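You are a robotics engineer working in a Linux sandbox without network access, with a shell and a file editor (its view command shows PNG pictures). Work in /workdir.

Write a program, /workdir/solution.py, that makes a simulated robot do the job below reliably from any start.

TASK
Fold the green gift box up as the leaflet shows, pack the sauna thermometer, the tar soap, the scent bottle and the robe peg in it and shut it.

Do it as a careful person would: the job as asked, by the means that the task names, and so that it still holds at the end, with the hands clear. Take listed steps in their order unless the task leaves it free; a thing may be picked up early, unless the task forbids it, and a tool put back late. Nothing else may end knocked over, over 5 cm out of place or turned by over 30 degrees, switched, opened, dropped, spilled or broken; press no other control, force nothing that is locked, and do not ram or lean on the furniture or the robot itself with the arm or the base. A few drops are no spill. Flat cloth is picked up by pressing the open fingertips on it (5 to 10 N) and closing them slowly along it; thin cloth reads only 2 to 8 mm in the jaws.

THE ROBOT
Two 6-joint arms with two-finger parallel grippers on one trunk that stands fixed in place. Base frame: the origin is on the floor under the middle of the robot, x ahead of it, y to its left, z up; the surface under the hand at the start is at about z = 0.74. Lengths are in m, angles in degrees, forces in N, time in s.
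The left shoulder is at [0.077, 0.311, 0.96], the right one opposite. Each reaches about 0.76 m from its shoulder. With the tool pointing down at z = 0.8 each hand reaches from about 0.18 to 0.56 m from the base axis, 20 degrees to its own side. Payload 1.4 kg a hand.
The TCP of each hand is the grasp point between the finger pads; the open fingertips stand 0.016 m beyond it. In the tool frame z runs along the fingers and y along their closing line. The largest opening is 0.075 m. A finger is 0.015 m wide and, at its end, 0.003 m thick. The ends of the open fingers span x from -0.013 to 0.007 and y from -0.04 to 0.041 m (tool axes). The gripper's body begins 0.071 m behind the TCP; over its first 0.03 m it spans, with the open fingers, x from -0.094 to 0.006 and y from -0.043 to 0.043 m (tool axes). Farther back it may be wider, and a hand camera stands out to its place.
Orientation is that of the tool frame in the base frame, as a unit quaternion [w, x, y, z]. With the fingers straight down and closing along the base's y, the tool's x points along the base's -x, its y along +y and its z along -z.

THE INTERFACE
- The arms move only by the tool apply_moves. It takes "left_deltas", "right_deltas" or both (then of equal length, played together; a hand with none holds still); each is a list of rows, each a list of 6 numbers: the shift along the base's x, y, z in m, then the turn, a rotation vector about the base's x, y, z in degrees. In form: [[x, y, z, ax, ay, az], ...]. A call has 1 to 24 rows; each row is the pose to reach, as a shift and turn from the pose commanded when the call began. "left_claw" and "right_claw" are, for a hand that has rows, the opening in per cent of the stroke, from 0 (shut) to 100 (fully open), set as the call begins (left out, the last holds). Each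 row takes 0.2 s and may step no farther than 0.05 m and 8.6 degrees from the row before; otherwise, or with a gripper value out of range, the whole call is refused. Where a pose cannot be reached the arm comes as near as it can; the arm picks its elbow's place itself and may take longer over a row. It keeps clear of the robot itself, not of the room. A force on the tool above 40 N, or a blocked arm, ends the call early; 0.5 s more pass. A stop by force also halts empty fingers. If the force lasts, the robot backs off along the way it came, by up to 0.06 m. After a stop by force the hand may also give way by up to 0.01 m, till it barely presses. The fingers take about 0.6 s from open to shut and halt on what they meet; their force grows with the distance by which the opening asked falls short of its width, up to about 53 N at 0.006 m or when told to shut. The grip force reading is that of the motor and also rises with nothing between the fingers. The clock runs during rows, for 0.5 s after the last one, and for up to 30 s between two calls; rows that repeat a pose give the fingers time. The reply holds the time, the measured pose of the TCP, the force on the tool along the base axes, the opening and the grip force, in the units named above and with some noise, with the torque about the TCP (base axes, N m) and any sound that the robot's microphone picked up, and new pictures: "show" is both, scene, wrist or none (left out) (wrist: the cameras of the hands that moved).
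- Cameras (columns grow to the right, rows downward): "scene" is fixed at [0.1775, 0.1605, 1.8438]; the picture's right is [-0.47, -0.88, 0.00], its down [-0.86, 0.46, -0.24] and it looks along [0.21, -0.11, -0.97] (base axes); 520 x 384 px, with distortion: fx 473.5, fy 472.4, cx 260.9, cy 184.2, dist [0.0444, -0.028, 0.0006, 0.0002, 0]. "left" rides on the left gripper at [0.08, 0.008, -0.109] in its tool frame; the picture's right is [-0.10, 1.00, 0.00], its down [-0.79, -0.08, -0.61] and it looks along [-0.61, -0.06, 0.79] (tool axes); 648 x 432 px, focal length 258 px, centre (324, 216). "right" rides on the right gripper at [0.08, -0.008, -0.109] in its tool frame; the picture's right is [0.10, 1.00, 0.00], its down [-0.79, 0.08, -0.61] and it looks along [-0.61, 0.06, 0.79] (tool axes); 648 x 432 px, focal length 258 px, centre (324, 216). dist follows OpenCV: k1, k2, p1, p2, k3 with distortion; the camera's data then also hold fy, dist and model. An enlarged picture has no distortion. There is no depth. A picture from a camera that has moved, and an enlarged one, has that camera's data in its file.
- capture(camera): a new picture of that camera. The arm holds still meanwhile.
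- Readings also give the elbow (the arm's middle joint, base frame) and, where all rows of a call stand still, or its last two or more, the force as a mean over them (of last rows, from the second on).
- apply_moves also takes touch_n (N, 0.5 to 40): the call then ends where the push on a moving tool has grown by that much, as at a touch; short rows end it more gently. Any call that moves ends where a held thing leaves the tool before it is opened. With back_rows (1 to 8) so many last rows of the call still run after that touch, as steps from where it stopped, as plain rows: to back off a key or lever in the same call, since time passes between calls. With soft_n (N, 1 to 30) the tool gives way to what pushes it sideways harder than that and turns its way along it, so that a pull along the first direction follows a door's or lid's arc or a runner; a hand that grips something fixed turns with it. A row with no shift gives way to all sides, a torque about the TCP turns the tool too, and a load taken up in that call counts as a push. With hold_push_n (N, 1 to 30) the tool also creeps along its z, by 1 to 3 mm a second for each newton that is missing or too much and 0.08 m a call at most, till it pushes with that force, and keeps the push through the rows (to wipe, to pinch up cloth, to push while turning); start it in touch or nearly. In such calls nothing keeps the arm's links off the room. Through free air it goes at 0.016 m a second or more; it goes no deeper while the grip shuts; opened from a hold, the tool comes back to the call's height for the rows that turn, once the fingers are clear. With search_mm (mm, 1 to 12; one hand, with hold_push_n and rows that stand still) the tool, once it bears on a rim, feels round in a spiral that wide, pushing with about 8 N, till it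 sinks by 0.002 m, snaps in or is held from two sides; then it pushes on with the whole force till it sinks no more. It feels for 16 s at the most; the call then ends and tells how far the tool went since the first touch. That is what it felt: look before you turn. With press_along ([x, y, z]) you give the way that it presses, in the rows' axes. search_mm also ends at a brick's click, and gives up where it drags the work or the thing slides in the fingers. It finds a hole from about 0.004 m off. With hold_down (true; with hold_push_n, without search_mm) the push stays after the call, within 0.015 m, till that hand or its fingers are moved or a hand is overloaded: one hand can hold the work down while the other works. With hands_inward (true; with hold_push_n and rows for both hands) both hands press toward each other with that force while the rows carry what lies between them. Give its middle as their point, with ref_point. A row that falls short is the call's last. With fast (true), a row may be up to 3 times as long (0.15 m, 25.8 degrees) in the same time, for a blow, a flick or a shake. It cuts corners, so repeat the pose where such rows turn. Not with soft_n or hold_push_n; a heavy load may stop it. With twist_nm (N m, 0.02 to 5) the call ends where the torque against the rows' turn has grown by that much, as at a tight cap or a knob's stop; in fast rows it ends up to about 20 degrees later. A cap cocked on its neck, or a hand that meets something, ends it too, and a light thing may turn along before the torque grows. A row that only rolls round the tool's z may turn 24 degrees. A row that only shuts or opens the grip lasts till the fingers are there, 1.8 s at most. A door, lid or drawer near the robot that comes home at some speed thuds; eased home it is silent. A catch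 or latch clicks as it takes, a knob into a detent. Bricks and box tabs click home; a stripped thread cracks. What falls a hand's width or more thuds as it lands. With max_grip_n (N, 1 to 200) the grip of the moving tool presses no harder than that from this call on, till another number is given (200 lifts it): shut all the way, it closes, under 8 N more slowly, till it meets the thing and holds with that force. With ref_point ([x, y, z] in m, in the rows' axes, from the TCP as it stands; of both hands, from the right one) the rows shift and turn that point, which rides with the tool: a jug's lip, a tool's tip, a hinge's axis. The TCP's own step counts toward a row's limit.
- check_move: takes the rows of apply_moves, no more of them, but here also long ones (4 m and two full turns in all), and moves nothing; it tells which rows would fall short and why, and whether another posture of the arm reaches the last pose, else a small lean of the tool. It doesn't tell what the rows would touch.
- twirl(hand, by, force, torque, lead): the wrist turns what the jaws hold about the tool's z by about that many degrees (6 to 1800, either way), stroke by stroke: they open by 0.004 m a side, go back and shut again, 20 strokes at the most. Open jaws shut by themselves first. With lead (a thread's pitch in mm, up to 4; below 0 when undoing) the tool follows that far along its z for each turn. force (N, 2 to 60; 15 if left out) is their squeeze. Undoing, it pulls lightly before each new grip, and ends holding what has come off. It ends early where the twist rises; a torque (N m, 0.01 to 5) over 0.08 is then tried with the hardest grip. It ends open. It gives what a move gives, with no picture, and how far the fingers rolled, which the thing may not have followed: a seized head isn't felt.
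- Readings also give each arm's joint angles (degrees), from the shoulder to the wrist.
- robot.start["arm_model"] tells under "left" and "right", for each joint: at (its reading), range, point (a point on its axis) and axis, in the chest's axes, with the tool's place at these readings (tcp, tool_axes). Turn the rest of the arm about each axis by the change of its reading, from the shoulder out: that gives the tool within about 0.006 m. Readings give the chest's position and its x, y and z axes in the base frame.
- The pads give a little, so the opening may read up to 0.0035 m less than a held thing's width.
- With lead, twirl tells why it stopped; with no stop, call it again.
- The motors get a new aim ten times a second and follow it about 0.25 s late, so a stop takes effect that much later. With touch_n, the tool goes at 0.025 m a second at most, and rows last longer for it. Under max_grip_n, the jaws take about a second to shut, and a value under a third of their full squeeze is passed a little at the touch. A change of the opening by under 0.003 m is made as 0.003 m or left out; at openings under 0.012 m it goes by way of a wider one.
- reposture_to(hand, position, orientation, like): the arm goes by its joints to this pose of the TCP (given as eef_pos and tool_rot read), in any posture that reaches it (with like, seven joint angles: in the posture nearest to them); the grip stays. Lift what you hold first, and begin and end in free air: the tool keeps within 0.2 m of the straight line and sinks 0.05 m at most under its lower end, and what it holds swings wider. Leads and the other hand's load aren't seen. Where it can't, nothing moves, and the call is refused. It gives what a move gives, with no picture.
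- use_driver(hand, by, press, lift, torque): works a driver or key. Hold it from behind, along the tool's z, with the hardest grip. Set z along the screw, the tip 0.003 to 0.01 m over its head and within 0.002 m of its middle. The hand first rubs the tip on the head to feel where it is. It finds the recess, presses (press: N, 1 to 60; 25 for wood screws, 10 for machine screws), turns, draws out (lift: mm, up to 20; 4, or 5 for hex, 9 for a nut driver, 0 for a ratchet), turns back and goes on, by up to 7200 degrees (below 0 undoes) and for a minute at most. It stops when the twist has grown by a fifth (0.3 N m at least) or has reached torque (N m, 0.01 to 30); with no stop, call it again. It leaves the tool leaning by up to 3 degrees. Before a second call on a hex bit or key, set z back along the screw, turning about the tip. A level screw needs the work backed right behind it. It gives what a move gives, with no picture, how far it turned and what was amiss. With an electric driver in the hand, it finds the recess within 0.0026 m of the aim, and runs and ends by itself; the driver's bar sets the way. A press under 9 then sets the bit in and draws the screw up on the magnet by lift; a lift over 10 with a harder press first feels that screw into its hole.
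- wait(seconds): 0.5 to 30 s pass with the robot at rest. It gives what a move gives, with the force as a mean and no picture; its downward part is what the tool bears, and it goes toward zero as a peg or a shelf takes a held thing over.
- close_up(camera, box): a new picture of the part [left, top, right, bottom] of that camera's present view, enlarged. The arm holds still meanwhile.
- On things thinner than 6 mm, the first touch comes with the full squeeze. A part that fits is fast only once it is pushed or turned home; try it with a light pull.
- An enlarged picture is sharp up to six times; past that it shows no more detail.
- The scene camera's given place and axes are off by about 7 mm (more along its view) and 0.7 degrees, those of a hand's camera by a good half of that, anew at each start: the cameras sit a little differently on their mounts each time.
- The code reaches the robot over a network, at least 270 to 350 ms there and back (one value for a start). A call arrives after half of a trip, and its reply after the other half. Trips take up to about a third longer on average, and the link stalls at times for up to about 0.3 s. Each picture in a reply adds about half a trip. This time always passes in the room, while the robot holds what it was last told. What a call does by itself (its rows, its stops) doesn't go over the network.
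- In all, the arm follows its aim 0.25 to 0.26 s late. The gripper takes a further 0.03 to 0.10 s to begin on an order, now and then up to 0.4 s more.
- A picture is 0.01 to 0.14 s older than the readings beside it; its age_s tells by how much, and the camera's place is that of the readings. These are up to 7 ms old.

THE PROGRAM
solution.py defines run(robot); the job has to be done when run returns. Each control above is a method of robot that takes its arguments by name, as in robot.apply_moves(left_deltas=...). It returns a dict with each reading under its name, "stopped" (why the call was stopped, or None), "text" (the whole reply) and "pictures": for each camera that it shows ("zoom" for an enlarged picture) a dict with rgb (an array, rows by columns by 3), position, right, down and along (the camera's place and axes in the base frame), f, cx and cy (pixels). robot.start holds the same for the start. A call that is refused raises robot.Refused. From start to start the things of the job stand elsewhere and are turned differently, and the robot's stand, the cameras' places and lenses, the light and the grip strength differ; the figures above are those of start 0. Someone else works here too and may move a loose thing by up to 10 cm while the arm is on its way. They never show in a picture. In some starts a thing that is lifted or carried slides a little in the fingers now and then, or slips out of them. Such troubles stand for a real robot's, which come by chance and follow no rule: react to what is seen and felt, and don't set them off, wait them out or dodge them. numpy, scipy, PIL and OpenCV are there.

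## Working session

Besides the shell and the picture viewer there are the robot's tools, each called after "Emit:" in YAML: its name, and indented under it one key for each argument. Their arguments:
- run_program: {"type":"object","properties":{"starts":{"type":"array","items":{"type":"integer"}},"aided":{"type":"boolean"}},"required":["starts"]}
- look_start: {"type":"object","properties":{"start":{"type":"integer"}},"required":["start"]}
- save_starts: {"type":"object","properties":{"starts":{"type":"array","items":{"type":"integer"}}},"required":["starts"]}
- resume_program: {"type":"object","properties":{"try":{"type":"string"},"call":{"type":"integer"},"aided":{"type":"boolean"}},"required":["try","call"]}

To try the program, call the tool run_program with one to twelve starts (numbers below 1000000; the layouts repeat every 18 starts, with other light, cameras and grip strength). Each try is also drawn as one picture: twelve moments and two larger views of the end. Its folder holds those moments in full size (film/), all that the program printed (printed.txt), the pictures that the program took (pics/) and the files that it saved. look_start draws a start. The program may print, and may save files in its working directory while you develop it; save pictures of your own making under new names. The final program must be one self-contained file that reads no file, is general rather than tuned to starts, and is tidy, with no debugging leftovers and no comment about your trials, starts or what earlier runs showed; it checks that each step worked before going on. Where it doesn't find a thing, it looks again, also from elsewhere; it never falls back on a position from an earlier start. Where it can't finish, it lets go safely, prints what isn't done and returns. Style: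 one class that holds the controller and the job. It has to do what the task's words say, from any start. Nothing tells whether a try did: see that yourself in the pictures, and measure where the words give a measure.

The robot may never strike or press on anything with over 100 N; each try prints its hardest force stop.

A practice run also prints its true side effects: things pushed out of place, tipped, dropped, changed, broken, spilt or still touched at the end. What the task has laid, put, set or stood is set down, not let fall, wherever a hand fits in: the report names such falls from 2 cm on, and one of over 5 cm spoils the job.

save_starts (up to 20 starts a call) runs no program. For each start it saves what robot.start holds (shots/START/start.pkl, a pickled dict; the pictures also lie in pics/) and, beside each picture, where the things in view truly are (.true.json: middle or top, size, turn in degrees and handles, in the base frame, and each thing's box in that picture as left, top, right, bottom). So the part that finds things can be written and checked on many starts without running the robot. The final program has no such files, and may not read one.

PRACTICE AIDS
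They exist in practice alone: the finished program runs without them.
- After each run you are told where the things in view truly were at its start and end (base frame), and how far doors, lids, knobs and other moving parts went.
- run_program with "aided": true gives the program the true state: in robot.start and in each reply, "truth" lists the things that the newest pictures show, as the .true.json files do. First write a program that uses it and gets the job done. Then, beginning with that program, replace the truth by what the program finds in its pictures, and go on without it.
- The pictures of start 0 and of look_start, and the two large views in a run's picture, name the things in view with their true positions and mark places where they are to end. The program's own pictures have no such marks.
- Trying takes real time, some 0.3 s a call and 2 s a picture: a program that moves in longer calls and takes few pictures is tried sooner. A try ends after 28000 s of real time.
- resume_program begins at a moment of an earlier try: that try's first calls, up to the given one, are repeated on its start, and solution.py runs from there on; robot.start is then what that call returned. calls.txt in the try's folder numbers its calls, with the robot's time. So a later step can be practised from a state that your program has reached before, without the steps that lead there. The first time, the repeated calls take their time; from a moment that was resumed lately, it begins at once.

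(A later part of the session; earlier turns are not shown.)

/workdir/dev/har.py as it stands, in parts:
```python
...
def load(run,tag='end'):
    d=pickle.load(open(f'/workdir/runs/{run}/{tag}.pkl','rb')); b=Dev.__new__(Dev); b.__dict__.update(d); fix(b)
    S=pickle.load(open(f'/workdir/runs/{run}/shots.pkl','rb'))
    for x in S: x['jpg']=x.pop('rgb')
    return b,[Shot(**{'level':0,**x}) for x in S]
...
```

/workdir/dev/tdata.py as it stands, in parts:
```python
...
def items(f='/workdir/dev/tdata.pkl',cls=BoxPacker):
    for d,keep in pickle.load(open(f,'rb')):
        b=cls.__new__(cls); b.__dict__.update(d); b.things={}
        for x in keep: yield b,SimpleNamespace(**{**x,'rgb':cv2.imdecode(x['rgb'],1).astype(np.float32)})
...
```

```bash
cd /workdir && cat src/40_handle.py
```

```text
    # ------------------------------------------------------------------ placing the box

    def over_box(self, place, yaw=0, tilt=0, toward=0):
        """A hand's pose at a place in the box frame; the turns count from the box's far side."""
        return self.box @ tool(place, yaw + 180, tilt, toward + 180)

    def outermost_aims(self, station):
        """The hands and their aims that need the most room at a station."""
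        for name, recipe in EDGES.items():
            if recipe.station == station:
                nip, sweep = self.crease(name, *recipe.nip[1:]), self.crease(name, *recipe.sweep[1:])
                yield from ((recipe.nip[0], self.pad(nip, -1, -.018, CARD, .065, roll, (0, -22))) for roll in (3, -26))
                yield recipe.sweep[0], self.pad(sweep, 1, sweep.length + .008, 0, STROKE, recipe.rolls[0], (0, -1))
                yield OTHER[recipe.sweep[0]], pushing(self.holding(recipe), -Z * recipe.force)
        for name, (hand, _) in EARS.items():
            if name.split()[0] + ' ears' == station:
                yield hand, self.at_ear(name, -45, gap=.022)
                yield from ((hand, self.at_ear(name, angle)) for angle in (-15, 0, 30, 90, 150))
                yield OTHER[hand], pushing(self.steadying(OTHER[hand]), -Z * 15)

    def lack_of_room(self, hand, aim):
        """How much room a hand lacks at an aim: to the leaflet, to the platform or in its own joints."""
        joints = self.solve(hand, aim[0], spare=3)
        if joints is None:
            return .05
        return max(.012 - self.off_leaflet(self.body(hand, joints)),
                   1.5 * (.02 - self.off_platform(hand, self.ahead(hand, joints, aim[1]))),
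                   (joints[2] - 150) / 500, (45 - joints[2]) / 1000,
                   (apart(self.forward(hand, joints), aim[0])[1] - 6) / 1000)

    def plan_station(self, station):
        """The pose nearest to the wished one at which the box rests on the table and the hands have room."""
        (wish, angles), now = STATIONS[station], self.box
        frames = panel_frames(angles)
        corners = np.vstack([apply(frames[name], face) for name, (face, _) in zip(PANELS, POLYGONS)])
        props = [(x, y, 0) for x, y in (*product((-.08, .08), (-.07, .07)), (0, .2), (0, -.17))]
        changes = (np.array(list(np.ndindex(31, 21, 9))) - [22, 10, 4]) * [.005, .015, 4]
        costs = ((changes / (.01, .03, 4)) ** 2).sum(1)
        best, least = None, np.inf
        for cost, change in zip(np.sort(costs), changes[np.argsort(costs)]):
            self.box = on_table(*wish + change)
            lacks = chain([.022 - self.room[cells(apply(self.box, props))].min(),
                           .008 - self.off_leaflet(np.pad(apply(self.box, corners), ((0, 0), (0, 1))))],
                          starmap(self.lack_of_room, self.outermost_aims(station)))
            while cost < least and (lack := next(lacks, None)) is not None:
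                cost += (max(lack, 0) / .0015) ** 2
            if cost < least:
                best, least = self.box, cost
        self.box = now
        return best

    def plan_slide(self, hand, end):
        """A pose in the box frame at which a hand can slide the flat blank to its end pose, or None."""
        halfway = blend(self.box, end, .5)
        spots = (.26, .22, .17) if hand == R else (-.04,) if self.angles['front wall'] > 10 else (-.15, -.1, -.04)
        for tilt, y, x in product((0, 20, 35), spots, (0, -.05, .05)):
            place = apply(halfway, [x, y, CARD + .007 * sincos(tilt)[0]])
            yaw = heading(place - SHOULDER[hand])
            touch = inverse(halfway) @ tool(place, yaw, tilt, yaw)
            if all(self.reaches(hand, box @ touch, .025) and self.room[cells((box @ touch)[:3, 3])] > .015
                   for box in (self.box, end)):
                return touch
        return None

    def slide_blank(self, target):
        """Slides the flat blank toward a pose under the shut fingertips, of both hands if they reach."""
        distance, angle = apart(self.box, target)
        most = min(1.2, .13 / (distance + .004 * angle))
        for hands, part in product(((L, R), (L,), (R,)), (most, most / 2, most / 4)):
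            end = blend(self.box, target, part)
            touches = {hand: self.plan_slide(hand, end) for hand in hands}
            if all(touch is not None for touch in touches.values()):
                break
        else:
            raise RuntimeError('no hand can slide the box')
        starts, ends = ({hand: box @ touch for hand, touch in touches.items()} for box in (self.box, end))
        shifts = {hand: (ends[hand] - starts[hand])[:3, 3] for hand in hands}
        longest = np.linalg.norm(list(shifts.values()), axis=1).max()
        presses = {hand: -Z * (2 + 4 * np.linalg.norm(shifts[hand]) / longest) for hand in hands}
        forces = {hand: presses[hand] + 3.2 * shifts[hand] / longest for hand in hands}
        self.approach(starts, dict.fromkeys(hands, 0))
        self.move({hand: [lifted(starts[hand], .004), pushing(starts[hand], presses[hand])] for hand in hands},
                  step=.02, ramp=3)
        stops = [blend(self.box, end, part) for part in (0, .25, .5, .75, 1)]
        self.move({hand: [pushing(stop @ touches[hand], forces[hand]) for stop in stops] for hand in hands},
                  step=.008, turn=3, hold=1)
        self.box = blend(self.box, end, .8)
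        self.move({hand: [pushing(aim, presses[hand]), aim, self.raised(hand, aim, .07)] for hand, aim in ends.items()},
                  step=.02)

    def wall_grip(self, name, *where):
        """A hand's pose astride a wall that stands."""
        sin, cos = sincos(self.angles[name])
        return self.pad(self.crease(name, *where), 1, .024 * cos / sin - .003 * (name == 'front wall'), .024, 0, 0)[0]

    def shift_box(self, target):
        """Slides the box toward a pose, by one of its walls where a hand can grip one."""
        sides = [name for name in SIDES_UP if self.angles[name] > 70]
        walls = ['front wall'] if self.angles['inner wall'] > 75 else sides
        for part, lean, hand, wall, along, finger in product((1, .5, .25), (0, 17, -17), SIDE, walls,
                                                             (0, -.045, .045), (1, -1)):
            start, end = self.wall_grip(wall, along, finger, lean), blend(self.box, target, part)
            stops = [blend(self.box, end, part) @ inverse(self.box) @ start for part in (0, .33, .67, 1)]
            if all(self.reaches(hand, lifted(stop, up), .005) for stop in stops[::3] for up in (0, .04)):
                break
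        else:
            return self.slide_blank(target)
        self.approach({hand: start}, {hand: .03})
        self.go(hand, start)
        self.go(hand, start, jaw=0, grip=25, hold=2)
        self.go(hand, *stops, step=.015, turn=3, hold=1)
        self.box = end
        self.go(hand, stops[-1], stops[-1], jaw=.028, grip=200, hold=2)
        self.go(hand, self.raised(hand, stops[-1], .08), step=.02)

    def place_box(self, station):
        """Shifts the box to a station; where it keeps landing a little off, every other shift aims that far beyond."""
        target, beyond = self.stations[station], cycle((False, True))

        def miss():
            return np.divide(apart(self.box, target), (.006, 2.5)).max()

        def act():
            self.shift_box(target @ inverse(self.box) @ target if miss() < 3 and next(beyond) else target)

        self.achieve(None, act, lambda: miss() < 1, tries=12)

    def approach(self, aims, jaws):
        """Brings hands over their aims at the box; a hand with no aim goes aside."""
        height = max(.07, self.headroom())
        self.travel({hand: self.raised(hand, aims[hand], height) if hand in aims else self.rest(hand)
                     for hand in SIDE}, jaws, hold=1)
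        self.check_box(next(iter(aims)))

    # ------------------------------------------------------------------ handling the things

    def packed(self, name):
        """Whether a thing lies between the walls of the folded box."""
        x, y, _ = apply(inverse(self.box), self.things[name][:3, 3])
        return abs(x) < .08 and abs(y) < .055 and self.angles['inner wall'] > 60

    def free_room(self, name):
        """For each cell, how much room the thing would have there."""
        room = np.minimum(self.room, ndimage.distance_transform_edt(1 - self.footprint(self.box, self.angles)) * CELL)
        for other, place in self.things.items():
            if other != name:
                room = np.minimum(room, np.linalg.norm(GRID - place[:3, 3], axis=2) - self.models[other].radius)
        return room - self.models[name].radius

    def off_things(self, name, points):
        """How far some points are from the things other than the named one."""
        return min(to_block(apply(inverse(place), points), *np.outer((-1, 1), self.models[other].extent)).min()
                   for other, place in self.things.items() if other != name)

    def plan_carry(self, name, targets, lift, tilts):
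        """The best hand, its pose in the thing's frame, the thing's goal and the lift, or None."""
        model, place, room, plans = self.models[name], self.things[name], self.free_room(name), []
        fingertips = [(x, side * (model.width / 2 + .015), 0) for x in (-.01, .005) for side in (1, -1)]
        for tilt, yaw, hand in product(tilts, range(0, 360, 15 if model.round else 180), SIDE):
            def reachable(frame):
                camera = apply(frame @ grip, CAMERA)
                return ((camera[2] > TABLE + .075 or room[cells(camera)] > 0)
                        and all(self.reaches(hand, lifted(frame @ grip, up)) for up in (0, lift)))

            grip = tool(model.grip + Z * .007 * abs(sincos(tilt)[0]), yaw, tilt, yaw)
            free = self.packed(name) or self.off_things(name, apply(place @ grip, fingertips)) > .003
            if free and np.linalg.norm(place[:3, 3] - SHOULDER[hand]) < .7 and reachable(place):
                twist = np.abs(self.solve(hand, place @ grip) - self.arms[hand].home)[5] / 400
                for cost, spot, turn in targets(hand):
                    goal = pose(rotation(Z * (turn - yaw)), spot)
                    if reachable(goal):
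                        plans.append((cost + abs(tilt) / 100 + twist, hand, grip, goal, lift))
                        break
        return min(plans, key=lambda plan: plan[0])[1:] if plans else None

    def plan_pull(self, name):
        """The hand, and its pose on top of a thing that no hand can grip; a rolled hand reaches farther."""
        top, plans = apply(self.things[name], self.models[name].grip * [2, 0, 0] + Z * self.models[name].top), []
        leans = chain(product((20, 0, -20, 30, -35), (0,)), product((20, 30, 40, 45), (105, -105)))
        for (tilt, roll), hand, turn in product(leans, SIDE, (0, -25, 25, -50, 50)):
            yaw = heading(top - SHOULDER[hand]) + turn
            touch = tool(top, yaw + roll, tilt, yaw)
            touch = touch @ shift(*np.sign(touch[2, :2].round(2)) * [.007, .003], 0)
            if self.reaches(hand, touch, 0) and self.reaches(hand, lifted(touch, .04), 0):
                cost = abs(tilt - 15) + abs(roll) / 10 + abs(turn) / 3 + max(0, 60 - self.solve(hand, touch)[2])
                plans.append((cost, hand, inverse(self.things[name]) @ touch, None, .04))
        if not plans:
            raise Unfinished(f'the {name} lies out of reach')
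        return min(plans, key=lambda plan: plan[0])[1:]

    def pull(self, name, hand, touch):
        """Draws a thing nearer under the shut fingertips."""
        start = self.things[name][:3, 3]
        room = self.free_room(name)

        def cost(end):
            squeeze = np.maximum(.01 - room[cells(np.linspace(start, end, 8)[2:])], 0)
            return abs(np.linalg.norm(end - SHOULDER[hand]) - .42) + 4 * squeeze.mean() + 4 * squeeze[-1]

        ends = [start + rotation(Z * turn) @ X * far for turn in range(0, 360, 15) for far in (.06, .1, .14, .18)]
        ends = sorted(ends, key=cost)
        end = next((end for end in ends if self.reaches(hand, shift(*end - start) @ touch, 0)), start)
        aim, drag = shift(*end - start) @ touch, 1.5 * unit(end - start + Z * 1e-4)
        self.go(hand, self.goal(hand), jaw=0, hold=3)
        self.go(hand, lifted(touch, .006), touch, pushing(touch, -4 * Z), ramp=2)
        self.go(hand, pushing(touch, drag - 4 * Z), pushing(aim, drag - 4 * Z), aim, lifted(aim, .04), step=.005)
        self.things[name] = shift(*end - start) @ self.things[name]

    def carry(self, name, hand, grip, goal, lift):
        """Grips a thing under a hand, lifts it and sets it down at its goal."""
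        model, start = self.models[name], self.things[name] @ grip
        opening = model.width + (.012 if self.packed(name) else .026)
        self.go(hand, lifted(start, .03), start, jaw=opening, step=.008, hold=1)
        if self.tip(hand)[2, 3] > start[2, 3] + .007:
            self.go(hand, lifted(start, .04))
            raise RuntimeError(f'a finger has come down on the {name}')
        self.go(hand, start, jaw=0, grip=25, hold=3)
        if all(abs(self.arms[hand].width - lie.width) > .007 for lie in self.lies(name)):
            raise RuntimeError(f'the {name} is not in the fingers')
        grip = lifted(grip, self.tip(hand)[2, 3] - start[2, 3])
        end = goal @ grip
        try:
            self.go(hand, lifted(start, lift))
            self.travel({hand: lifted(end, lift)}, height=end[2, 3] - TABLE + lift, grip=None, step=.025, hold=2)
        except RuntimeError as trouble:
            held = self.tip(hand) @ inverse(grip)
            self.things[name] = on_table(*held[:2, 3], heading(held[:, 0]))
            if 'left the tool' not in str(trouble):
                self.set_down(hand, self.things[name] @ grip)
            raise
        self.things[name] = goal
        self.set_down(hand, shift(*-self.slip(name, hand, grip)) @ end)

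    def slip(self, name, hand, grip):
        """How far a held thing is seen to be from where the fingers should hold it."""
        due = self.tip(hand) @ inverse(grip)
        photo = self.photo(hand, due[2, 3] - TABLE)
        score, seen = self.refine(self.models[name], photo, np.r_[due[:2, 3], heading(due[:, 0])])
        return np.r_[seen[:2] - due[:2, 3], 0] * (score > .58)

    def set_down(self, hand, end):
        """Lowers a held thing till it stands, a little aside if it meets something on the way, and lets it go."""
        for aside in ((0, 0), (0, -.005), (0, .005), (.005, 0), (-.005, 0), (0, 0)):
            spot = shift(*self.box[:3, :2] @ aside) @ end
            self.go(hand, lifted(spot, .033), lifted(spot, .008), step=.012, hold=1)
            if self.tip(hand)[2, 3] < end[2, 3] + .017:
                break
            self.go(hand, lifted(spot, .033))
        self.go(hand, pushing(spot, -2 * Z), step=.004, hold=1)
        self.go(hand, spot, jaw=self.arms[hand].width + .009, grip=200, hold=2)
        self.go(hand, lifted(spot, .03), self.raised(hand, spot, .08), step=.012)

    def parking(self, name, hand):
        """Free spots off the box's way for a thing: the cost, the place and the hand's yaw there."""
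        reach = np.linalg.norm(GRID - SHOULDER[hand], axis=2)
        cost = (np.linalg.norm(GRID - self.things[name][:3, 3], axis=2) / 4 + 3 * np.maximum(reach - .42, 0)
                + 8 * np.maximum(.05 - self.free_room(name), 0) + 9 * (reach < .27)
                + 9 * ((GRID[..., 0] < .29) & (np.abs(GRID[..., 1]) < .53))
                + 20 * np.maximum(self.models[name].radius + .055 - self.aside, 0))[::5, ::5].ravel()
        places = GRID[::5, ::5].reshape(-1, 3)
        return [(cost[index], places[index], heading(places[index] - SHOULDER[hand]))
                for index in np.argsort(cost)[:25]]

    def hover(self, name, hand, grip, lift):
        """Brings a hand down over a thing by stages; tells whether the thing still lies as it was planned for."""
        planned = self.things[name]
        for height in (.09, .045):
            over = self.raised(hand, self.things[name] @ grip, height + STROKE / 2 * abs(grip[2, 1]))
            self.travel({hand: over, OTHER[hand]: self.rest(OTHER[hand])}, {hand: STROKE}, hold=2)
            self.look_at(name, hand)
            if (np.greater(apart(planned, self.things[name]), (.02, 15)).any()
                    or any(self.solve(hand, lifted(self.things[name] @ grip, up)) is None for up in (0, lift))):
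                return False
        return True

    def bring(self, name, slot=None):
        """Takes a thing to its slot, else to a free spot, else draws it nearer; it is looked at before and after."""
        for _ in range(4):
            spots = cache(partial(self.parking, name))
            hand, grip, goal, lift = (slot and self.plan_carry(name, slot, .066, (0, 15))
                                      or self.plan_carry(name, spots, .042, (0, -15, 15, 30, -30, 40, 48))
                                      or self.plan_pull(name))
            if self.hover(name, hand, grip, lift):
                break
        else:
            raise RuntimeError(f'the {name} is seen in another place each time')
        if goal is None:
            self.attempt(partial(self.pull, name, hand, self.things[name] @ grip))
        elif not self.attempt(partial(self.carry, name, hand, grip, goal, lift)):
            self.fumbled.add(name)
        self.travel({hand: self.raised(hand, self.things[name] @ grip, .12)}, {hand: STROKE}, hold=2)
        self.look_at(name, hand)

    def look_at(self, name, hand):
        """Notes where a thing lies that should be under a hand."""
        place, over = self.find_thing(name, [self.photo(hand)], self.things[name][:3, 3]), self.goal(hand)
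        if place is None:
            self.fumbled.add(name)
            self.search([name])
            self.travel({hand: over, OTHER[hand]: self.rest(OTHER[hand])}, {hand: STROKE})
        else:
            self.things[name] = place

    def clear_table(self):
        """Moves the things aside that lie where the box will be worked on."""
        stops = [self.box, *self.stations.values()]
        used = sum(self.footprint(blend(start, end, part), angles) for part in (.25, .5, .75, 1)
                   for start, end, (_, angles) in zip(stops, stops[1:], STATIONS.values()))
        self.aside = ndimage.distance_transform_edt(used == 0) * CELL

        def margin(name):
            return self.aside[cells(self.things[name][:3, 3])] - self.models[name].radius

        for name in sorted(THINGS, key=margin, reverse=True):
            self.achieve(f'the {name} is in the way', partial(self.bring, name), lambda: margin(name) > .035,
                         tries=6, look=False)

    def pack(self, name):
        """Lays a thing in its place in the box."""
        spot, leeway = SLOTS[name]

        def slot(hand):
            yaw = heading(-self.box[:, 0]) - (0 if THINGS[name].round else 90 * SIDE[hand])
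            return [(0, apply(self.box, [*spot, CARD]), yaw)]

        def done():
            place = inverse(self.box) @ self.things[name]
            askew = 0 if THINGS[name].round else abs(place[0, 0])
            return (np.abs(place[:2, 3] - spot) < leeway).all() and askew < .3

        self.loose = []
        self.achieve(None, partial(self.bring, name, slot), done, tries=6)
        if not self.packed(name):
            raise Unfinished(f'the {name} is not in the box')
```

```bash
cd /workdir && cat src/35_things.py
```

```text
    # ------------------------------------------------------------------ seeing the things

    @staticmethod
    def toned(photo):
        """Where a photo shows green card, and its tones with wood in place of the card."""
        if not hasattr(photo, 'card'):
            photo.card = np.float32(greenness(photo.rgb) > .04)
            photo.tones = tones(np.where(photo.card[..., None], WOOD, photo.rgb))
        return photo.card, photo.tones

    def likeness(self, look, photo, guesses, blur, distance):
        """How well a photo shows a thing's looks at each guess (x, y, yaw), with details under blur left out."""
        (card, image), grain = self.toned(photo), distance / FOCAL
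        image = cv2.GaussianBlur(image, (0, 0), blur / grain)
        known = sample(cv2.GaussianBlur(look.image, (0, 0), 1000 * np.hypot(blur, .8 * grain)), look.spots)
        sin, cos = sincos(guesses[:, 2])
        turns = np.array([[cos, sin], [-sin, cos]]).transpose(2, 0, 1) * np.diag(self.flip)[:2, None]
        points = look.points[:, :2] @ turns + guesses[:, None, :2]
        points = np.dstack([points, np.broadcast_to(TABLE + look.points[:, 2], points.shape[:2])])
        pixels = np.clip(project(apply(inverse(self.camera(photo)), points)), -99, 999)
        seen, card = np.float32(in_picture(pixels) * sample(self.unhidden(photo), pixels)), sample(card, pixels)
        weights = (seen * look.weights)[..., None]
        weights /= weights.sum(1, keepdims=True) + 1e-6
        found, known = ((part - (part * weights).sum(1, keepdims=True)) * np.sqrt(weights)
                        for part in (sample(image, pixels), known))
        match = 2 * (found * known).sum((1, 2)) / ((found ** 2 + known ** 2).sum((1, 2)) + .004)
        match += .1 * card[:, ~look.own].mean(1) - .7 * np.maximum(card[:, look.own].mean(1) - .1, 0)
        return match * np.minimum(.4 + .8 * seen[:, look.own].mean(1), 1)

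    def refine(self, model, photo, guess):
        """The likeness and the guess (x, y, yaw) at which a photo shows the thing best, near a first guess."""
        steps = np.array(list(product((-1, 0, 1), (-1, 0, 1), (0,) if model.round else (-1500, 0, 1500))))
        eye = apply(inverse(on_table(*guess) @ self.flip), self.camera(photo)[:3, 3])
        look = looks(model, eye, 2)
        for size in (.004, .004, .003, .002, .0012, .0007, .0004):
            scores = self.likeness(look, photo, guess + steps * size, .001 + .6 * size, np.linalg.norm(eye))
            guess = guess + steps[scores.argmax()] * size
        return scores.max(), guess

    def spin(self, model, photo, guess):
        """A guess turned about the thing's dial to where the rest of the thing fits best."""
        look, hub = looks(model, Z, 3), apply(on_table(*guess), [*model.dial, 0])
        look.weights *= np.linalg.norm(look.points[:, :2] - model.dial, axis=1) > .028
        guesses = np.array([[*(hub[:2] - rotation(Z * yaw)[:2, :2] @ model.dial), yaw] for yaw in range(0, 360, 4)])
        distance = np.linalg.norm(self.camera(photo)[:3, 3] - hub)
        return guesses[self.likeness(look, photo, guesses, .001, distance).argmax()]

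    def spot_thing(self, model, photo, area):
        """The likeness and the guess (x, y, yaw) at which a photo shows the thing best, in an area of cells."""
        eye, light = self.camera(photo)[:3, 3], self.toned(photo)[1][..., 0]
        contrast = cv2.GaussianBlur(np.abs(light - cv2.blur(light, (61, 61))), (0, 0), 7)
        contrast, seen = self.from_above(photo, contrast, .022)
        contrast = (contrast * (seen & area & self.steep(photo)))[::2, ::2].ravel()
        if not contrast.any():
            return 0, np.zeros(3)
        places = GRID[::2, ::2, :2].reshape(-1, 2)[np.argsort(-contrast)[:min(1000, np.count_nonzero(contrast))]]
        guesses = np.array([[*place, yaw] for place in places for yaw in range(0, 1 if model.round else 360, 15)])
        look = looks(model, Z, 5)
        scores = np.concatenate([self.likeness(look, photo, part, .0025, 1.25 * (eye[2] - TABLE))
                                 for part in np.array_split(guesses, 1 + len(guesses) // 2000)])
        found = []
        for _ in range(5):
            guess = guesses[scores.argmax()]
            scores[(np.abs(guesses - guess) < [.02, .02, 40]).all(1)] = -1
            found.append(self.refine(model, photo, guess))
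        score, guess = max(found, key=lambda entry: entry[0])
        return score, self.refine(model, photo, self.spin(model, photo, guess))[1] if model.dial else guess

    def lies(self, name):
        """The ways in which a thing may lie."""
        return [THINGS[name]] + TIPPED.get(name, []) * (name in self.fumbled)

    def find_thing(self, name, photos, around=None):
        """The thing's pose on the table or around a place, or None; notes which way up it lies."""
        area = self.room > 0 if around is None else np.linalg.norm(GRID - around, axis=2) < .14
        for other, place in self.things.items():
            if other != name and place is not None:
                area &= np.linalg.norm(GRID - place[:3, 3], axis=2) > .03
        found = []
        for model in self.lies(name):
            scores, guesses = map(np.array, zip(*(self.spot_thing(model, photo, area) for photo in photos)))
            scores -= .03 * (model is not THINGS[name])
            near = np.linalg.norm(guesses[:, None, :2] - guesses[:, :2], axis=2) < .03
            found += zip(near @ np.maximum(scores - .66, 0) ** 2 + scores / 1000, scores, guesses, repeat(model))
        _, score, guess, model = max(found, key=lambda entry: entry[0])
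        if score < .68:
            return None
        self.models[name] = model
        return on_table(*guess)

    def search(self, names, photos=None):
        """Notes where these things lie; those that one survey doesn't show are sought in others."""
        photos = photos or self.survey()
        for further in (True, False, None):
            self.things.update({name: self.find_thing(name, photos) for name in names})
            names = [name for name in names if self.things[name] is None]
            if not names or further is None:
                break
            photos = self.survey(further)
            self.map_table(photos)
        if names:
            raise Unfinished(f'the {names[0]} is nowhere to be seen')
```

View /workdir/runs/149_start421/film.png

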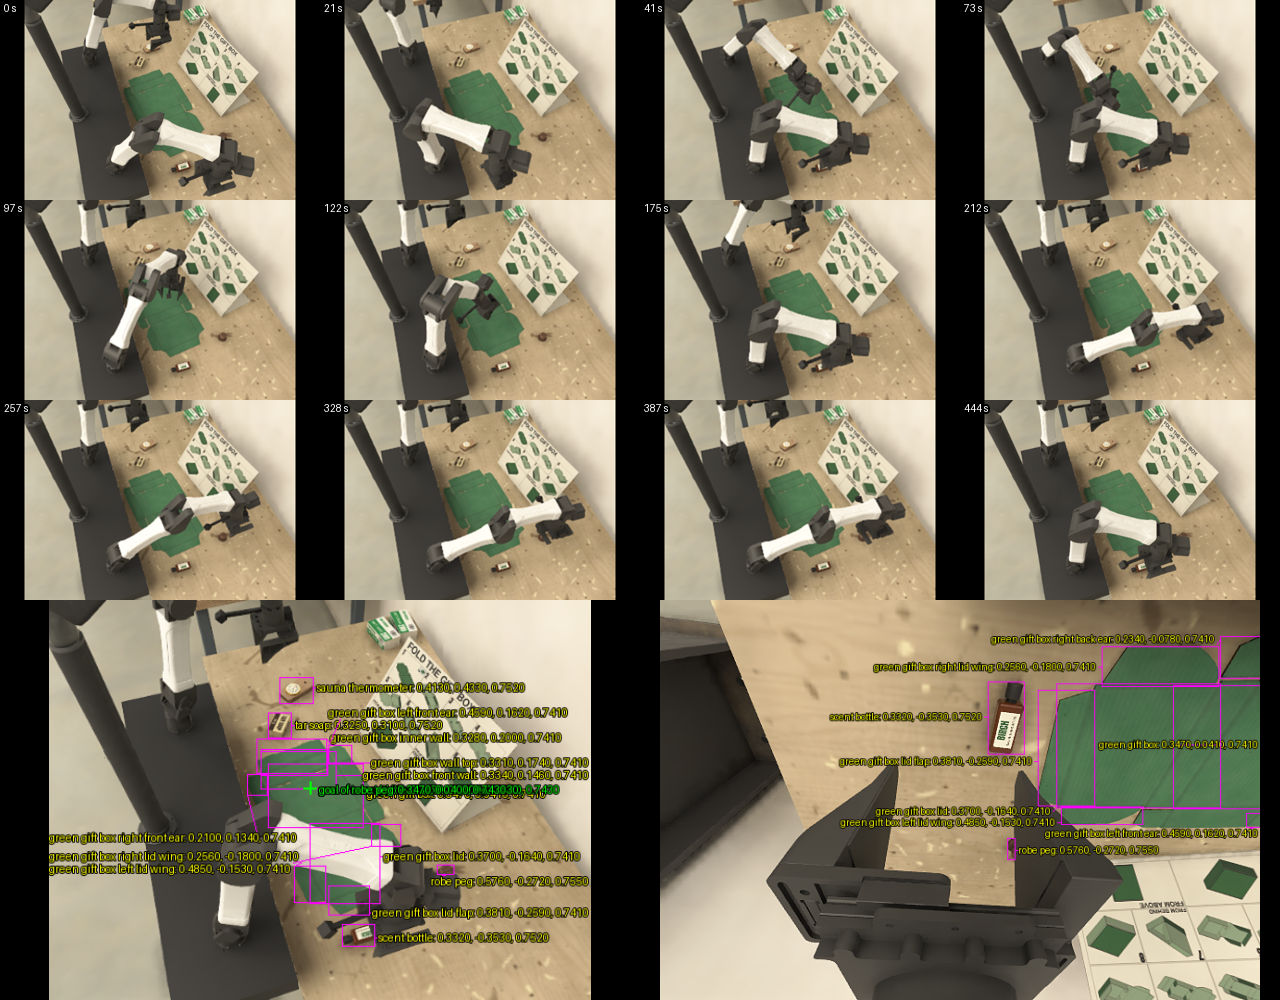

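```bash
cd /workdir && python3 - <<'E'
import cv2, numpy as np, json
ns=['102','105','117','120','122','125','127','137','140','142','144','154']
ims=[]
for n in ns:
    im=cv2.imread(f'runs/149_start421/pics/{n}_right.png')
    im=cv2.resize(im,(432,288))
    cv2.putText(im,n,(4,20),0,.7,(0,255,255),2)
    ims.append(im)
    j=json.load(open(f'runs/149_start421/pics/{n}_right.json'))
    print(n,{k:np.round(v,3).tolist() for k,v in j.items() if k in('position','along','right')})
cv2.imwrite('/tmp/a.png',np.vstack([np.hstack(ims[i:i+3]) for i in range(0,12,3)]))
E
cat dev/full_run.py; ls dev tools; cat src/70_job.py
```

```text
102 {'position': [0.541, -0.202, 0.959], 'right': [0.939, 0.335, 0.075], 'along': [0.256, -0.538, -0.803]}
105 {'position': [0.55, -0.204, 0.912], 'right': [0.939, 0.336, 0.07], 'along': [0.253, -0.538, -0.804]}
117 {'position': [0.54, -0.205, 0.984], 'right': [0.939, 0.326, 0.109], 'along': [0.28, -0.54, -0.794]}
120 {'position': [0.47, -0.287, 0.928], 'right': [-0.093, 0.996, 0.008], 'along': [0.822, 0.081, -0.564]}
122 {'position': [0.559, -0.2, 0.961], 'right': [0.981, 0.186, 0.058], 'along': [0.155, -0.565, -0.81]}
125 {'position': [0.47, -0.288, 0.928], 'right': [-0.095, 0.996, 0.006], 'along': [0.823, 0.082, -0.562]}
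127 {'position': [0.558, -0.199, 0.96], 'right': [0.981, 0.187, 0.053], 'along': [0.152, -0.566, -0.81]}
137 {'position': [0.469, -0.285, 0.928], 'right': [-0.092, 0.996, 0.006], 'along': [0.826, 0.079, -0.557]}
140 {'position': [0.559, -0.199, 0.96], 'right': [0.985, 0.163, 0.051], 'along': [0.136, -0.569, -0.811]}
142 {'position': [0.469, -0.286, 0.928], 'right': [-0.093, 0.996, 0.008], 'along': [0.822, 0.082, -0.564]}
144 {'position': [0.56, -0.199, 0.961], 'right': [0.984, 0.172, 0.051], 'along': [0.141, -0.568, -0.811]}
154 {'position': [0.469, -0.284, 0.925], 'right': [-0.086, 0.996, 0.011], 'along': [0.826, 0.078, -0.559]}
import sys; sys.path.insert(0,'/workdir/dev')
from har import *
def run(robot): guarded(robot, lambda b:b.play())
dev:
__pycache__
boxmodel.py
cal1.py
cal2.py
cal3.py
cal4.py
cal_0.pkl
coll.npy
core.py
ctl.py
drop_harness.py
dry.py
ed.py
ex.py
fitcoll.py
fold1.py
full.py
full_run.py
fuzz.py
gaps.py
har.py
keys.py
lies.py
meas.py
mk.py
nipstat.py
nipx.py
plan.py
plat.pkl
search.py
shape.py
show.py
smk.py
sol.py
sol_old.py
tdata.pkl
tdata.py
tev.py
tips.py
tshow.py
tsw.py
x1.py
x_cal.py

tools:
endpics
last.sh
lg
maps.py
montage.py
py
rect.py
sm
smk
st
wl
zs

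    # ------------------------------------------------------------------ the job

    def attempt(self, act):
        """Does something, and lets go if it goes wrong; tells whether it went well."""
        try:
            act()
            return True
        except RuntimeError as trouble:
            self.note(trouble)
            self.let_go()
            return False

    def insist(self, act):
        """Does something, and begins anew if it goes wrong."""
        if not any(self.attempt(act) for _ in range(3)):
            raise Unfinished('the arms are hindered')

    def achieve(self, failure, act, done, tries=5, look=True):
        """Acts and looks again till something is done; with no failure named, the job goes on without it."""
        for _ in range(tries):
            if done():
                return
            self.attempt(act)
            if look:
                self.insist(self.observe)
        if failure and not done():
            raise Unfinished(failure)

    def note(self, trouble):
        print('Trying again:', trouble)

    def locate_blank(self):
        """Finds the blank and the leaflet roughly; gives the photos that show them."""
        for further in (False, True, False):
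            survey = self.survey(further)
            self.box = self.find_blank(survey)
            if self.box is not None:
                self.leaflet = self.find_leaflet(survey)
                return survey
        raise Unfinished('the flat box is nowhere to be seen')

    def look_around(self):
        """Finds the blank, calibrates the arms on it, and maps the table."""
        survey = self.locate_blank()
        if self.box[1, 1] > 0:
            self.leaflet = None
            self.set_up_arms(mirrored=True)
            self.let_go()
            survey = self.locate_blank()
        chance = np.random.default_rng(0)
        for last in (False, False, True):
            self.park(L, R)
            photos = [photo for hand in SIDE for photo in self.blank_photos(hand, 10, chance)]
            agreeing = [self.calibrate(photos, most) for most in (60, 30, 8)]
            if agreeing[-1] >= 17 or last:
                break
            survey = self.locate_blank()
        self.first_box, self.leaflet = self.box, self.find_leaflet(survey)
        self.map_table(survey + photos)
        self.search(list(THINGS), survey)
        self.stations = {station: self.plan_station(station) for station in STATIONS}

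    def steps(self):
        """The job's steps in their order, each under the words that tell what it does."""
        return {'find the box and the things': self.look_around,
                'make room on the table': self.clear_table,
                'look at the blank again': self.observe,
                **{f'fold up the {name}': partial(self.fold_edge, name) for name in ('far side', 'near side')},
                **{f'fold in the {end} ears': partial(self.fold_ears, end) for end in ('far', 'near')},
                'roll and lock the front wall': self.fold_front,
                **{f'fold up the {name}': partial(self.fold_edge, name) for name in ('far wing', 'near wing', 'flap')},
                'bring the box into reach of both hands': partial(self.place_box, 'lid'),
                **{f'pack the {name}': partial(self.pack, name) for name in THINGS},
                'shut the lid': self.close_lid,
                'press the front wall level': self.press_front,
                'take the hands away': partial(self.park, L, R)}

    def run(self):
        """Does the steps in turn; where one can't be done, lets go and tells what is left."""
        steps = self.steps()
        try:
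            for words in list(steps):
                self.insist(steps[words])
                del steps[words]
        except Exception as trouble:
            with suppress(self.robot.Refused):
                self.let_go()
            print(f'The job is not finished: {trouble}. Still to do: {"; ".join(steps)}.')
```

View /tmp/a.png

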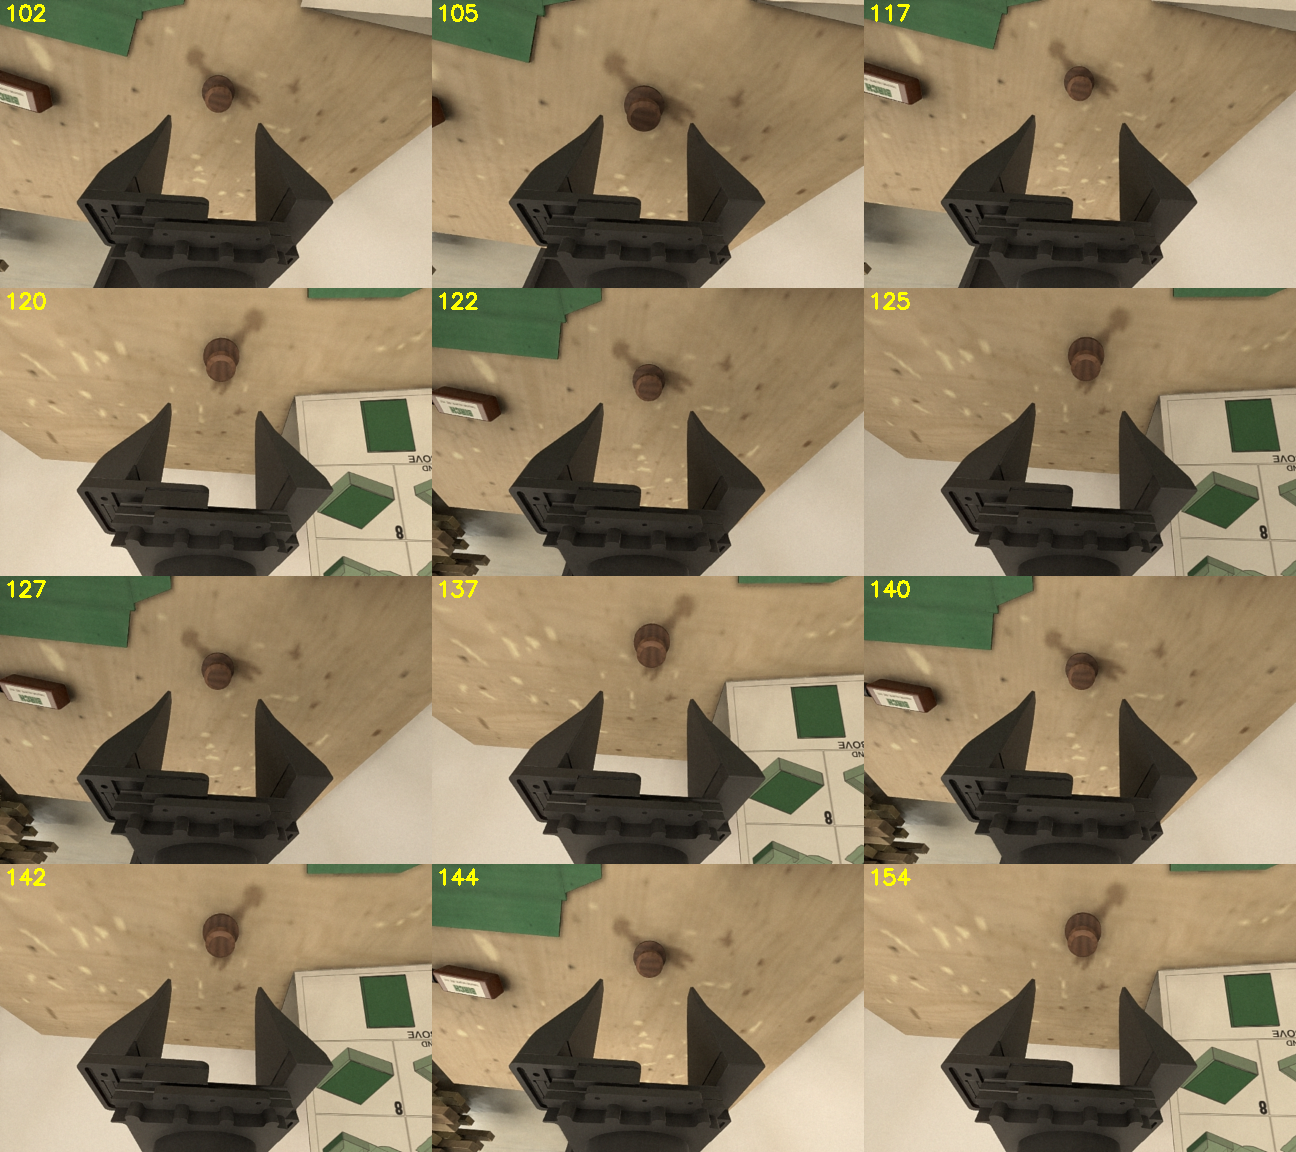

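```bash
cd /workdir && cat src/20_arms.py
```

```text
class Unfinished(Exception):
    """A part of the job that can't be done."""


class BoxPacker:
    """The arms' controller, the seeing and the job."""

    def __init__(self, robot):
        self.robot = robot
        self.reply = robot.start
        self.box = None
        self.angles = dict.fromkeys(PANELS, 0.)
        self.loose = []
        self.clicks = 0
        self.leaflet = None
        self.things = {}
        self.models = dict(THINGS)
        self.fumbled = set()
        self.bare = np.zeros(GRID.shape[:2], bool)
        self.set_up_arms(mirrored=False)

    # ------------------------------------------------------------------ the arms' model

    def set_up_arms(self, mirrored):
        """Builds the arms' models from what the robot tells of itself."""
        start = self.robot.start
        self.mirrored = mirrored
        self.flip = MIRROR if mirrored else np.eye(4)
        chest = self.flip @ pose(np.array(start['chest axes']).T, start['chest position'])
        self.arms = {}
        for hand, name in zip((L, R), (R, L) if mirrored else (L, R)):
            model = start['arm_model'][name]
            points = apply(chest, np.array(model['point'])[JOINTS])
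            axes = np.array([unit(chest[:3, :3] @ model['axis'][j]) for j in JOINTS]) * self.flip[1, 1]
            twists = np.zeros((6, 4, 4))
            twists[:, :3, :3] = np.cross(np.eye(3), axes[:, None])
            twists[:, :3, 3] = np.cross(points, axes)
            left, _, right = np.linalg.svd(np.array(model['tool_axes']).T)
            self.arms[hand] = arm = SimpleNamespace(
                name=name, points=points, axes=axes, twists=twists, zero=np.array(model['at'])[JOINTS],
                limits=np.array(model['range'], float)[JOINTS], offset=np.zeros(6), base=np.eye(4), mount=MOUNT[hand],
                tcp=chest @ pose(left @ right, model['tcp']) @ self.flip,
                white=start['pictures'][name]['rgb'][350:420, 240:400].mean((0, 1)))
            arm.limits[2, 0] = LEAST_ELBOW
            arm.home = arm.zero
            arm.home = self.solve(hand, tool([.33, .25 * SIDE[hand], .88]))
        self.take_reply(self.reply)
        self.restart()

    def chain(self, hand, joints):
        """The TCP's pose, and each joint's place and axis, at these joint angles."""
        arm = self.arms[hand]
        sin, cos = sincos((joints - arm.zero)[:, None, None])
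        frames = [np.eye(4)]
        for step in np.eye(4) + sin * arm.twists + (1 - cos) * arm.twists @ arm.twists:
            frames.append(frames[-1] @ step)
        frames = np.array(frames)
        points = (frames[1:, :3, :3] @ arm.points[..., None])[..., 0] + frames[1:, :3, 3]
        return frames[6] @ arm.tcp, points, (frames[1:, :3, :3] @ arm.axes[..., None])[..., 0]

    def forward(self, hand, joints):
        return self.arms[hand].base @ self.chain(hand, joints)[0] @ TIP

    def solve(self, hand, goal, joints=None, spare=2, give=(.002, 12)):
        """The joint angles that bring the hand to a pose, or None; at a joint's limit it may be off by give."""
        arm = self.arms[hand]
        goal = inverse(arm.base) @ goal
        low, high = (arm.limits + arm.offset[:, None] + [spare, -spare]).T
        joints, step = arm.home if joints is None else joints, np.zeros(6)
        for _ in range(40):
            joints = np.clip(joints + step, low, high)
            tcp, points, axes = self.chain(hand, joints)
            tip = tcp @ TIP
            error = np.r_[goal[:3, 3] - tip[:3, 3], .04 * np.radians(rotvec(goal @ inverse(tip)))]
            slopes = np.c_[np.cross(axes, tip[:3, 3] - points), .04 * axes]
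            while True:
                step = np.degrees(np.linalg.solve(slopes @ slopes.T + 5e-5 * np.eye(6), slopes @ error))
                blocked = (step > 0) & (joints >= high) | (step < 0) & (joints <= low)
                if not blocked.any():
                    break
                slopes[blocked] = 0
            if np.abs(step).max() < .005:
                break
            step *= min(1, 20 / np.abs(step).max())
        return joints if np.less(apart(tip, goal), give).all() else None

    def loads(self, hand, joints, wrench):
        """The joints' torques under a wrench at the fingertips, and how far the hand's weight bends them."""
        tcp, points, axes = self.chain(hand, joints)
        torques = np.cross(axes, (tcp @ TIP)[:3, 3] - points) @ wrench[:3] + axes @ wrench[3:]
        lever = points[4] + apply(tcp, [-.044, 0, -.1]) - 2 * points[3]
        return torques, np.eye(6)[3] * GEAR_GIVE[3] * (axes[3] @ np.cross(lever, -6.87 * Z))

    def ahead(self, hand, joints, wrench, lean=0):
        """The joint angles to ask for, so that the soft arm comes to the given ones and exerts the wrench."""
        torques, sag = self.loads(hand, joints, wrench)
        return joints - self.arms[hand].offset + torques * (MOTOR_GIVE + GEAR_GIVE) + (BAND + PLAY) * lean - sag - DROOP

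    def command(self, hand, *aim):
        return self.chain(hand, self.ahead(hand, *aim))[0]

    def posture(self, hand):
        """The joint angles as read, less their give, and the pose's small rest beyond the model."""
        arm = self.arms[hand]
        torques, sag = self.loads(hand, arm.read_joints, arm.wrench)
        joints = arm.read_joints + sag - PLAY * arm.lean - GEAR_GIVE * torques
        return joints, inverse(self.chain(hand, arm.read_joints)[0]) @ arm.read

    def placed(self, hand, posture):
        """Where the TCP truly is in a posture."""
        arm = self.arms[hand]
        return arm.base @ self.chain(hand, posture[0] + arm.offset)[0] @ posture[1]

    def tip(self, hand):
        return self.placed(hand, self.posture(hand)) @ TIP

    def goal(self, hand):
        return self.forward(hand, self.arms[hand].joints)

    def body(self, hand, joints):
        """Spheres that cover the hand and the forearm."""
        tcp, points, _ = self.chain(hand, joints)
        links = np.r_[np.linspace(points[4], points[3], 3), np.linspace(points[3], points[2], 6)[1:]]
        return np.r_[np.c_[apply(tcp @ TIP, SPHERES[:, :3]), SPHERES[:, 3]], np.c_[links, np.full(8, .036)]]

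    def off_platform(self, hand, joints):
        """How far a hand is from the robot's platform and from its own shoulder and upper arm."""
        centres, radii = np.split(self.body(hand, joints), [3], 1)
        shoulder = np.linalg.norm(centres - SHOULDER[hand] - Z * .19, axis=1) - .062
        upper_arm = np.linspace(*self.chain(hand, joints)[1][1:3], 10)[:7]
        gaps = np.linalg.norm(centres[:, None] - upper_arm, axis=2).min(1) - .04
        gaps[len(SPHERES):] = np.inf
        return (np.min([to_block(centres, *PLATFORM), shoulder, gaps], 0) - radii[:, 0]).min()

    def off_leaflet(self, spheres):
        if self.leaflet is None:
            return 1
        return (to_block(apply(inverse(self.leaflet), spheres[:, :3]), *LEAFLET) - spheres[:, 3]).min()

    def clearance(self, hand, joints):
        return min(self.off_platform(hand, joints), self.off_leaflet(self.body(hand, joints)))

    def leeway(self, hand, goal):
        """How much room a hand has at a pose, or -1 if it can't get there."""
        joints = self.solve(hand, goal, spare=5, give=(.002, .1))
        return -1 if joints is None or joints[2] > 152 else self.clearance(hand, joints)

    def reaches(self, hand, goal, room=.012):
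        return self.leeway(hand, goal) > room

    # ------------------------------------------------------------------ moving

    def take_reply(self, reply):
        """Notes the readings and the clicks of a reply."""
        self.reply = reply
        self.clicks += reply.get('text', '').count('click')
        for arm in self.arms.values():
            real, *vector = unit(reply[arm.name + '_tool_rot'])
            turn = rotation(unit(vector) * 2 * heading([real, np.linalg.norm(vector)]))
            arm.read = self.flip @ pose(turn, reply[arm.name + '_eef_pos']) @ self.flip
            arm.read_joints = np.array(reply[arm.name + '_joint angles'])[JOINTS]
            arm.width = reply[arm.name + '_grip_width']

    def restart(self):
        """Takes the measured poses for the commanded ones, as the robot does after a stop."""
        for hand, arm in self.arms.items():
            arm.asked, arm.wrench, arm.lean = arm.read, np.zeros(6), np.zeros(6)
            arm.joints = self.posture(hand)[0] + arm.offset

    def anchor(self, hand):
        """Makes the commanded pose known again by asking for it outright."""
        arm = self.arms[hand]
        asked = self.command(hand, arm.joints, np.zeros(6), arm.lean)
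        real = self.flip @ asked @ self.flip
        turn = rotvec(real)
        sin, cos = sincos(np.linalg.norm(turn) / 2)
        try:
            self.take_reply(self.robot.reposture_to(
                hand=arm.name, position=real[:3, 3].tolist(), orientation=[cos, *(sin * unit(turn)).tolist()],
                like=self.reply[arm.name + '_joint angles']))
            arm.asked = arm.read if self.reply['stopped'] else asked
        except self.robot.Refused:
            pass

    def deltas(self, hand, frames):
        arm = self.arms[hand]
        first = self.flip @ arm.asked @ self.flip
        rows = [self.flip @ frame @ self.flip for frame in frames]
        return [np.r_[row[:3, 3] - first[:3, 3], rotvec(row @ inverse(first))].tolist() for row in rows]

    def move(self, ways, jaws=None, grip=None, step=.015, turn=6, ramp=6, hold=0, by_joints=False):
        """Moves hands together through their lists of aims, each a pose or a pose with a wrench.

        jaws gives the openings and grip the squeeze. A row is at most step long, turns by turn and
        changes the force by ramp; hold rows stand still at the end.
        """
        paths = {hand: [(self.arms[hand].joints, self.arms[hand].wrench)] for hand in ways}
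        for index in range(max(map(len, ways.values()))):
            legs, count = {}, 1
            for hand, way in ways.items():
                aim = way[min(index, len(way) - 1)]
                end, wrench = aim if isinstance(aim, tuple) else (aim, np.zeros(6))
                joints, before = paths[hand][-1]
                start = self.forward(hand, joints)
                distance, angle = apart(start, end)
                count = max(count, distance / step, angle / turn, np.linalg.norm(wrench - before) / ramp)
                legs[hand] = joints, start, end, before, wrench
            count = int(np.ceil(count - .01))
            for hand, (first, start, end, before, wrench) in legs.items():
                last = self.solve(hand, end) if by_joints else first
                for part in np.arange(1, count + 1) / count:
                    if not by_joints:
                        last = self.solve(hand, blend(start, end, part), last, give=(.004, 15))
                    if last is None:
                        raise RuntimeError(f'a pose is out of the {self.arms[hand].name} hand\'s reach')
                    joints = first + (last - first) * part if by_joints else last
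                    paths[hand].append((joints, before + (wrench - before) * part))
        options = {self.arms[hand].name + '_claw': float(np.clip(100 * width / STROKE, 0, 100))
                   for hand, width in (jaws or {}).items()}
        if grip:
            options['max_grip_n'] = grip
        self.send({hand: path[1:] + path[-1:] * hold for hand, path in paths.items()}, options)

    def send(self, paths, options):
        """Plays paths of joint angles and wrenches on the robot; a stop raises a RuntimeError."""
        rows = {hand: [self.arms[hand].asked] for hand in paths}
        for points in zip(*paths.values()):
            ahead = {}
            for hand, (joints, wrench) in zip(paths, points):
                arm = self.arms[hand]
                arm.lean = np.clip(arm.lean + (joints - arm.joints) / .25, -1, 1)
                arm.joints, arm.wrench = joints, wrench
                ahead[hand] = self.command(hand, joints, wrench, arm.lean)
            count = 1 + int(np.max([np.divide(apart(rows[hand][-1], ahead[hand]), (.048, 8.3)) for hand in rows]))
            for hand, row in rows.items():
                row += [blend(row[-1], ahead[hand], part / count) for part in range(1, count + 1)]
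        total = len(rows[hand]) - 1
        for part in np.array_split(np.arange(total) + 1, -(-total // 24)):
            for hand, row in rows.items():
                arm = self.arms[hand]
                options[arm.name + '_deltas'] = self.deltas(hand, [row[index] for index in part])
                arm.asked = row[part[-1]]
            self.take_reply(self.robot.apply_moves(**options))
            if self.reply['stopped'] or 'out of reach' in self.reply['text']:
                self.restart()
                raise RuntimeError(self.reply['stopped'] or 'a hand fell short of its pose')

    def go(self, hand, *aims, jaw=None, **options):
        self.move({hand: aims}, None if jaw is None else {hand: jaw}, **options)

    def raised(self, hand, frame, height):
        """The pose lifted to this height over the table, or as far toward it as the arm reaches."""
        for part in (1, .7, .4):
            higher = lifted(frame, max(0, TABLE + height - frame[2, 3]) * part)
            if self.solve(hand, higher) is not None:
                return higher
        return frame

    def route(self, hand, goal, height, aside, count):
        """Poses that lead a hand to its goal at a height, clear of the leaflet and the platform."""
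        way = [self.raised(hand, end, height) for end in (self.goal(hand), goal)]
        first, last = (self.solve(hand, end) for end in way)
        if first is None or last is None:
            raise RuntimeError(f'a pose is out of the {self.arms[hand].name} hand\'s reach')
        room = min(.03, self.clearance(hand, first), self.clearance(hand, last)) - .004
        for joints in np.linspace(first, last, count)[1:-1]:
            stop = self.raised(hand, shift(0, aside * SIDE[hand], 0) @ self.forward(hand, joints), height)
            inward = unit((SHOULDER[hand] - stop[:3, 3]) * [1, 1, 0])
            detours = [shift(*inward * far + Z * up) @ stop for up in (0, .04, .08)
                       for far in (0, .02, -.02, .04, -.04, .06, .08, .1, .13, .16)]
            free = next((detour for detour in detours if self.reaches(hand, detour, room)), None)
            way.insert(-1, max(detours, key=partial(self.leeway, hand)) if free is None else free)
        return way + [goal]

    def between(self, *poses):
        """The gap between the left and the right arm at these poses."""
        joints = list(map(self.solve, SIDE, poses))
        if any(part is None for part in joints):
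            return 0
        left, right = map(self.body, SIDE, joints)
        return (np.linalg.norm(left[:, None, :3] - right[:, :3], axis=2) - left[:, 3:] - right[:, 3]).min()

    def headroom(self):
        """How high a hand must be to pass over the front panels."""
        end = apply(panel_frames(self.angles)['inner wall'], [0, -.186, 0])
        return end[2] + .035 * (self.angles['front wall'] > 35)

    def travel(self, goals, jaws=None, height=.09, **options):
        """Takes hands to their poses over everything that lies on the table, and round each other."""
        height = max(height, self.headroom())
        count = max(6, *(int(apart(self.goal(hand), goal)[0] / .05) for hand, goal in goals.items()))
        for aside in (0, .025, .05):
            routes = {hand: self.route(hand, goal, height, aside, count) for hand, goal in goals.items()}
            if len(routes) < 2 or min(map(self.between, routes[L][1:-2], routes[R][1:-2])) > .025:
                break
        self.move(routes, jaws, **{'grip': 200, 'step': .04, 'turn': 7.5, 'by_joints': True, **options})
        for hand, goal in goals.items():
            if apart(self.tip(hand), goal)[0] > .012:
                self.anchor(hand)

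    @staticmethod
    def rest(hand):
        return tool([.3, .42 * SIDE[hand], .93])

    def park(self, *hands):
        self.travel({hand: self.rest(hand) for hand in hands})

    def let_go(self):
        """Opens both hands a little, draws them back and makes their poses known again."""
        for opening in (.02, 0, 0):
            free = []
            for hand, arm in self.arms.items():
                with suppress(RuntimeError):
                    self.go(hand, self.goal(hand), jaw=arm.width + opening, grip=200, hold=1)
                with suppress(RuntimeError):
                    back = self.goal(hand) @ shift(0, 0, -.03)
                    self.go(hand, back, self.raised(hand, back, .11), step=.02)
                    free.append(hand)
            if len(free) == 2:
                with suppress(RuntimeError):
                    for hand in free:
                        self.anchor(hand)
                    return self.park(L, R)

    def wait(self, seconds):
        self.take_reply(self.robot.wait(seconds=seconds))

    def photo(self, hand, level=0):
        """A picture from a hand's camera of what lies at a level over the table, white-balanced on the grey gripper."""
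        arm = self.arms[hand]
        rgb = self.straightened(hand, self.robot.capture(camera=arm.name)['pictures'][arm.name])
        return SimpleNamespace(hand=hand, rgb=rgb, posture=self.posture(hand), width=arm.width, level=level)

    def straightened(self, hand, picture):
        """A picture with its colour cast taken out; what is overexposed stays white."""
        gains = self.arms[hand].white[1] / self.arms[hand].white
        rgb = np.minimum(picture['rgb'] * gains, 255 * gains.min())
        return np.ascontiguousarray(rgb[:, ::-1] if self.mirrored else rgb, np.float32)

    def camera(self, photo):
        return lifted(self.placed(photo.hand, photo.posture), -photo.level) @ self.arms[photo.hand].mount
```

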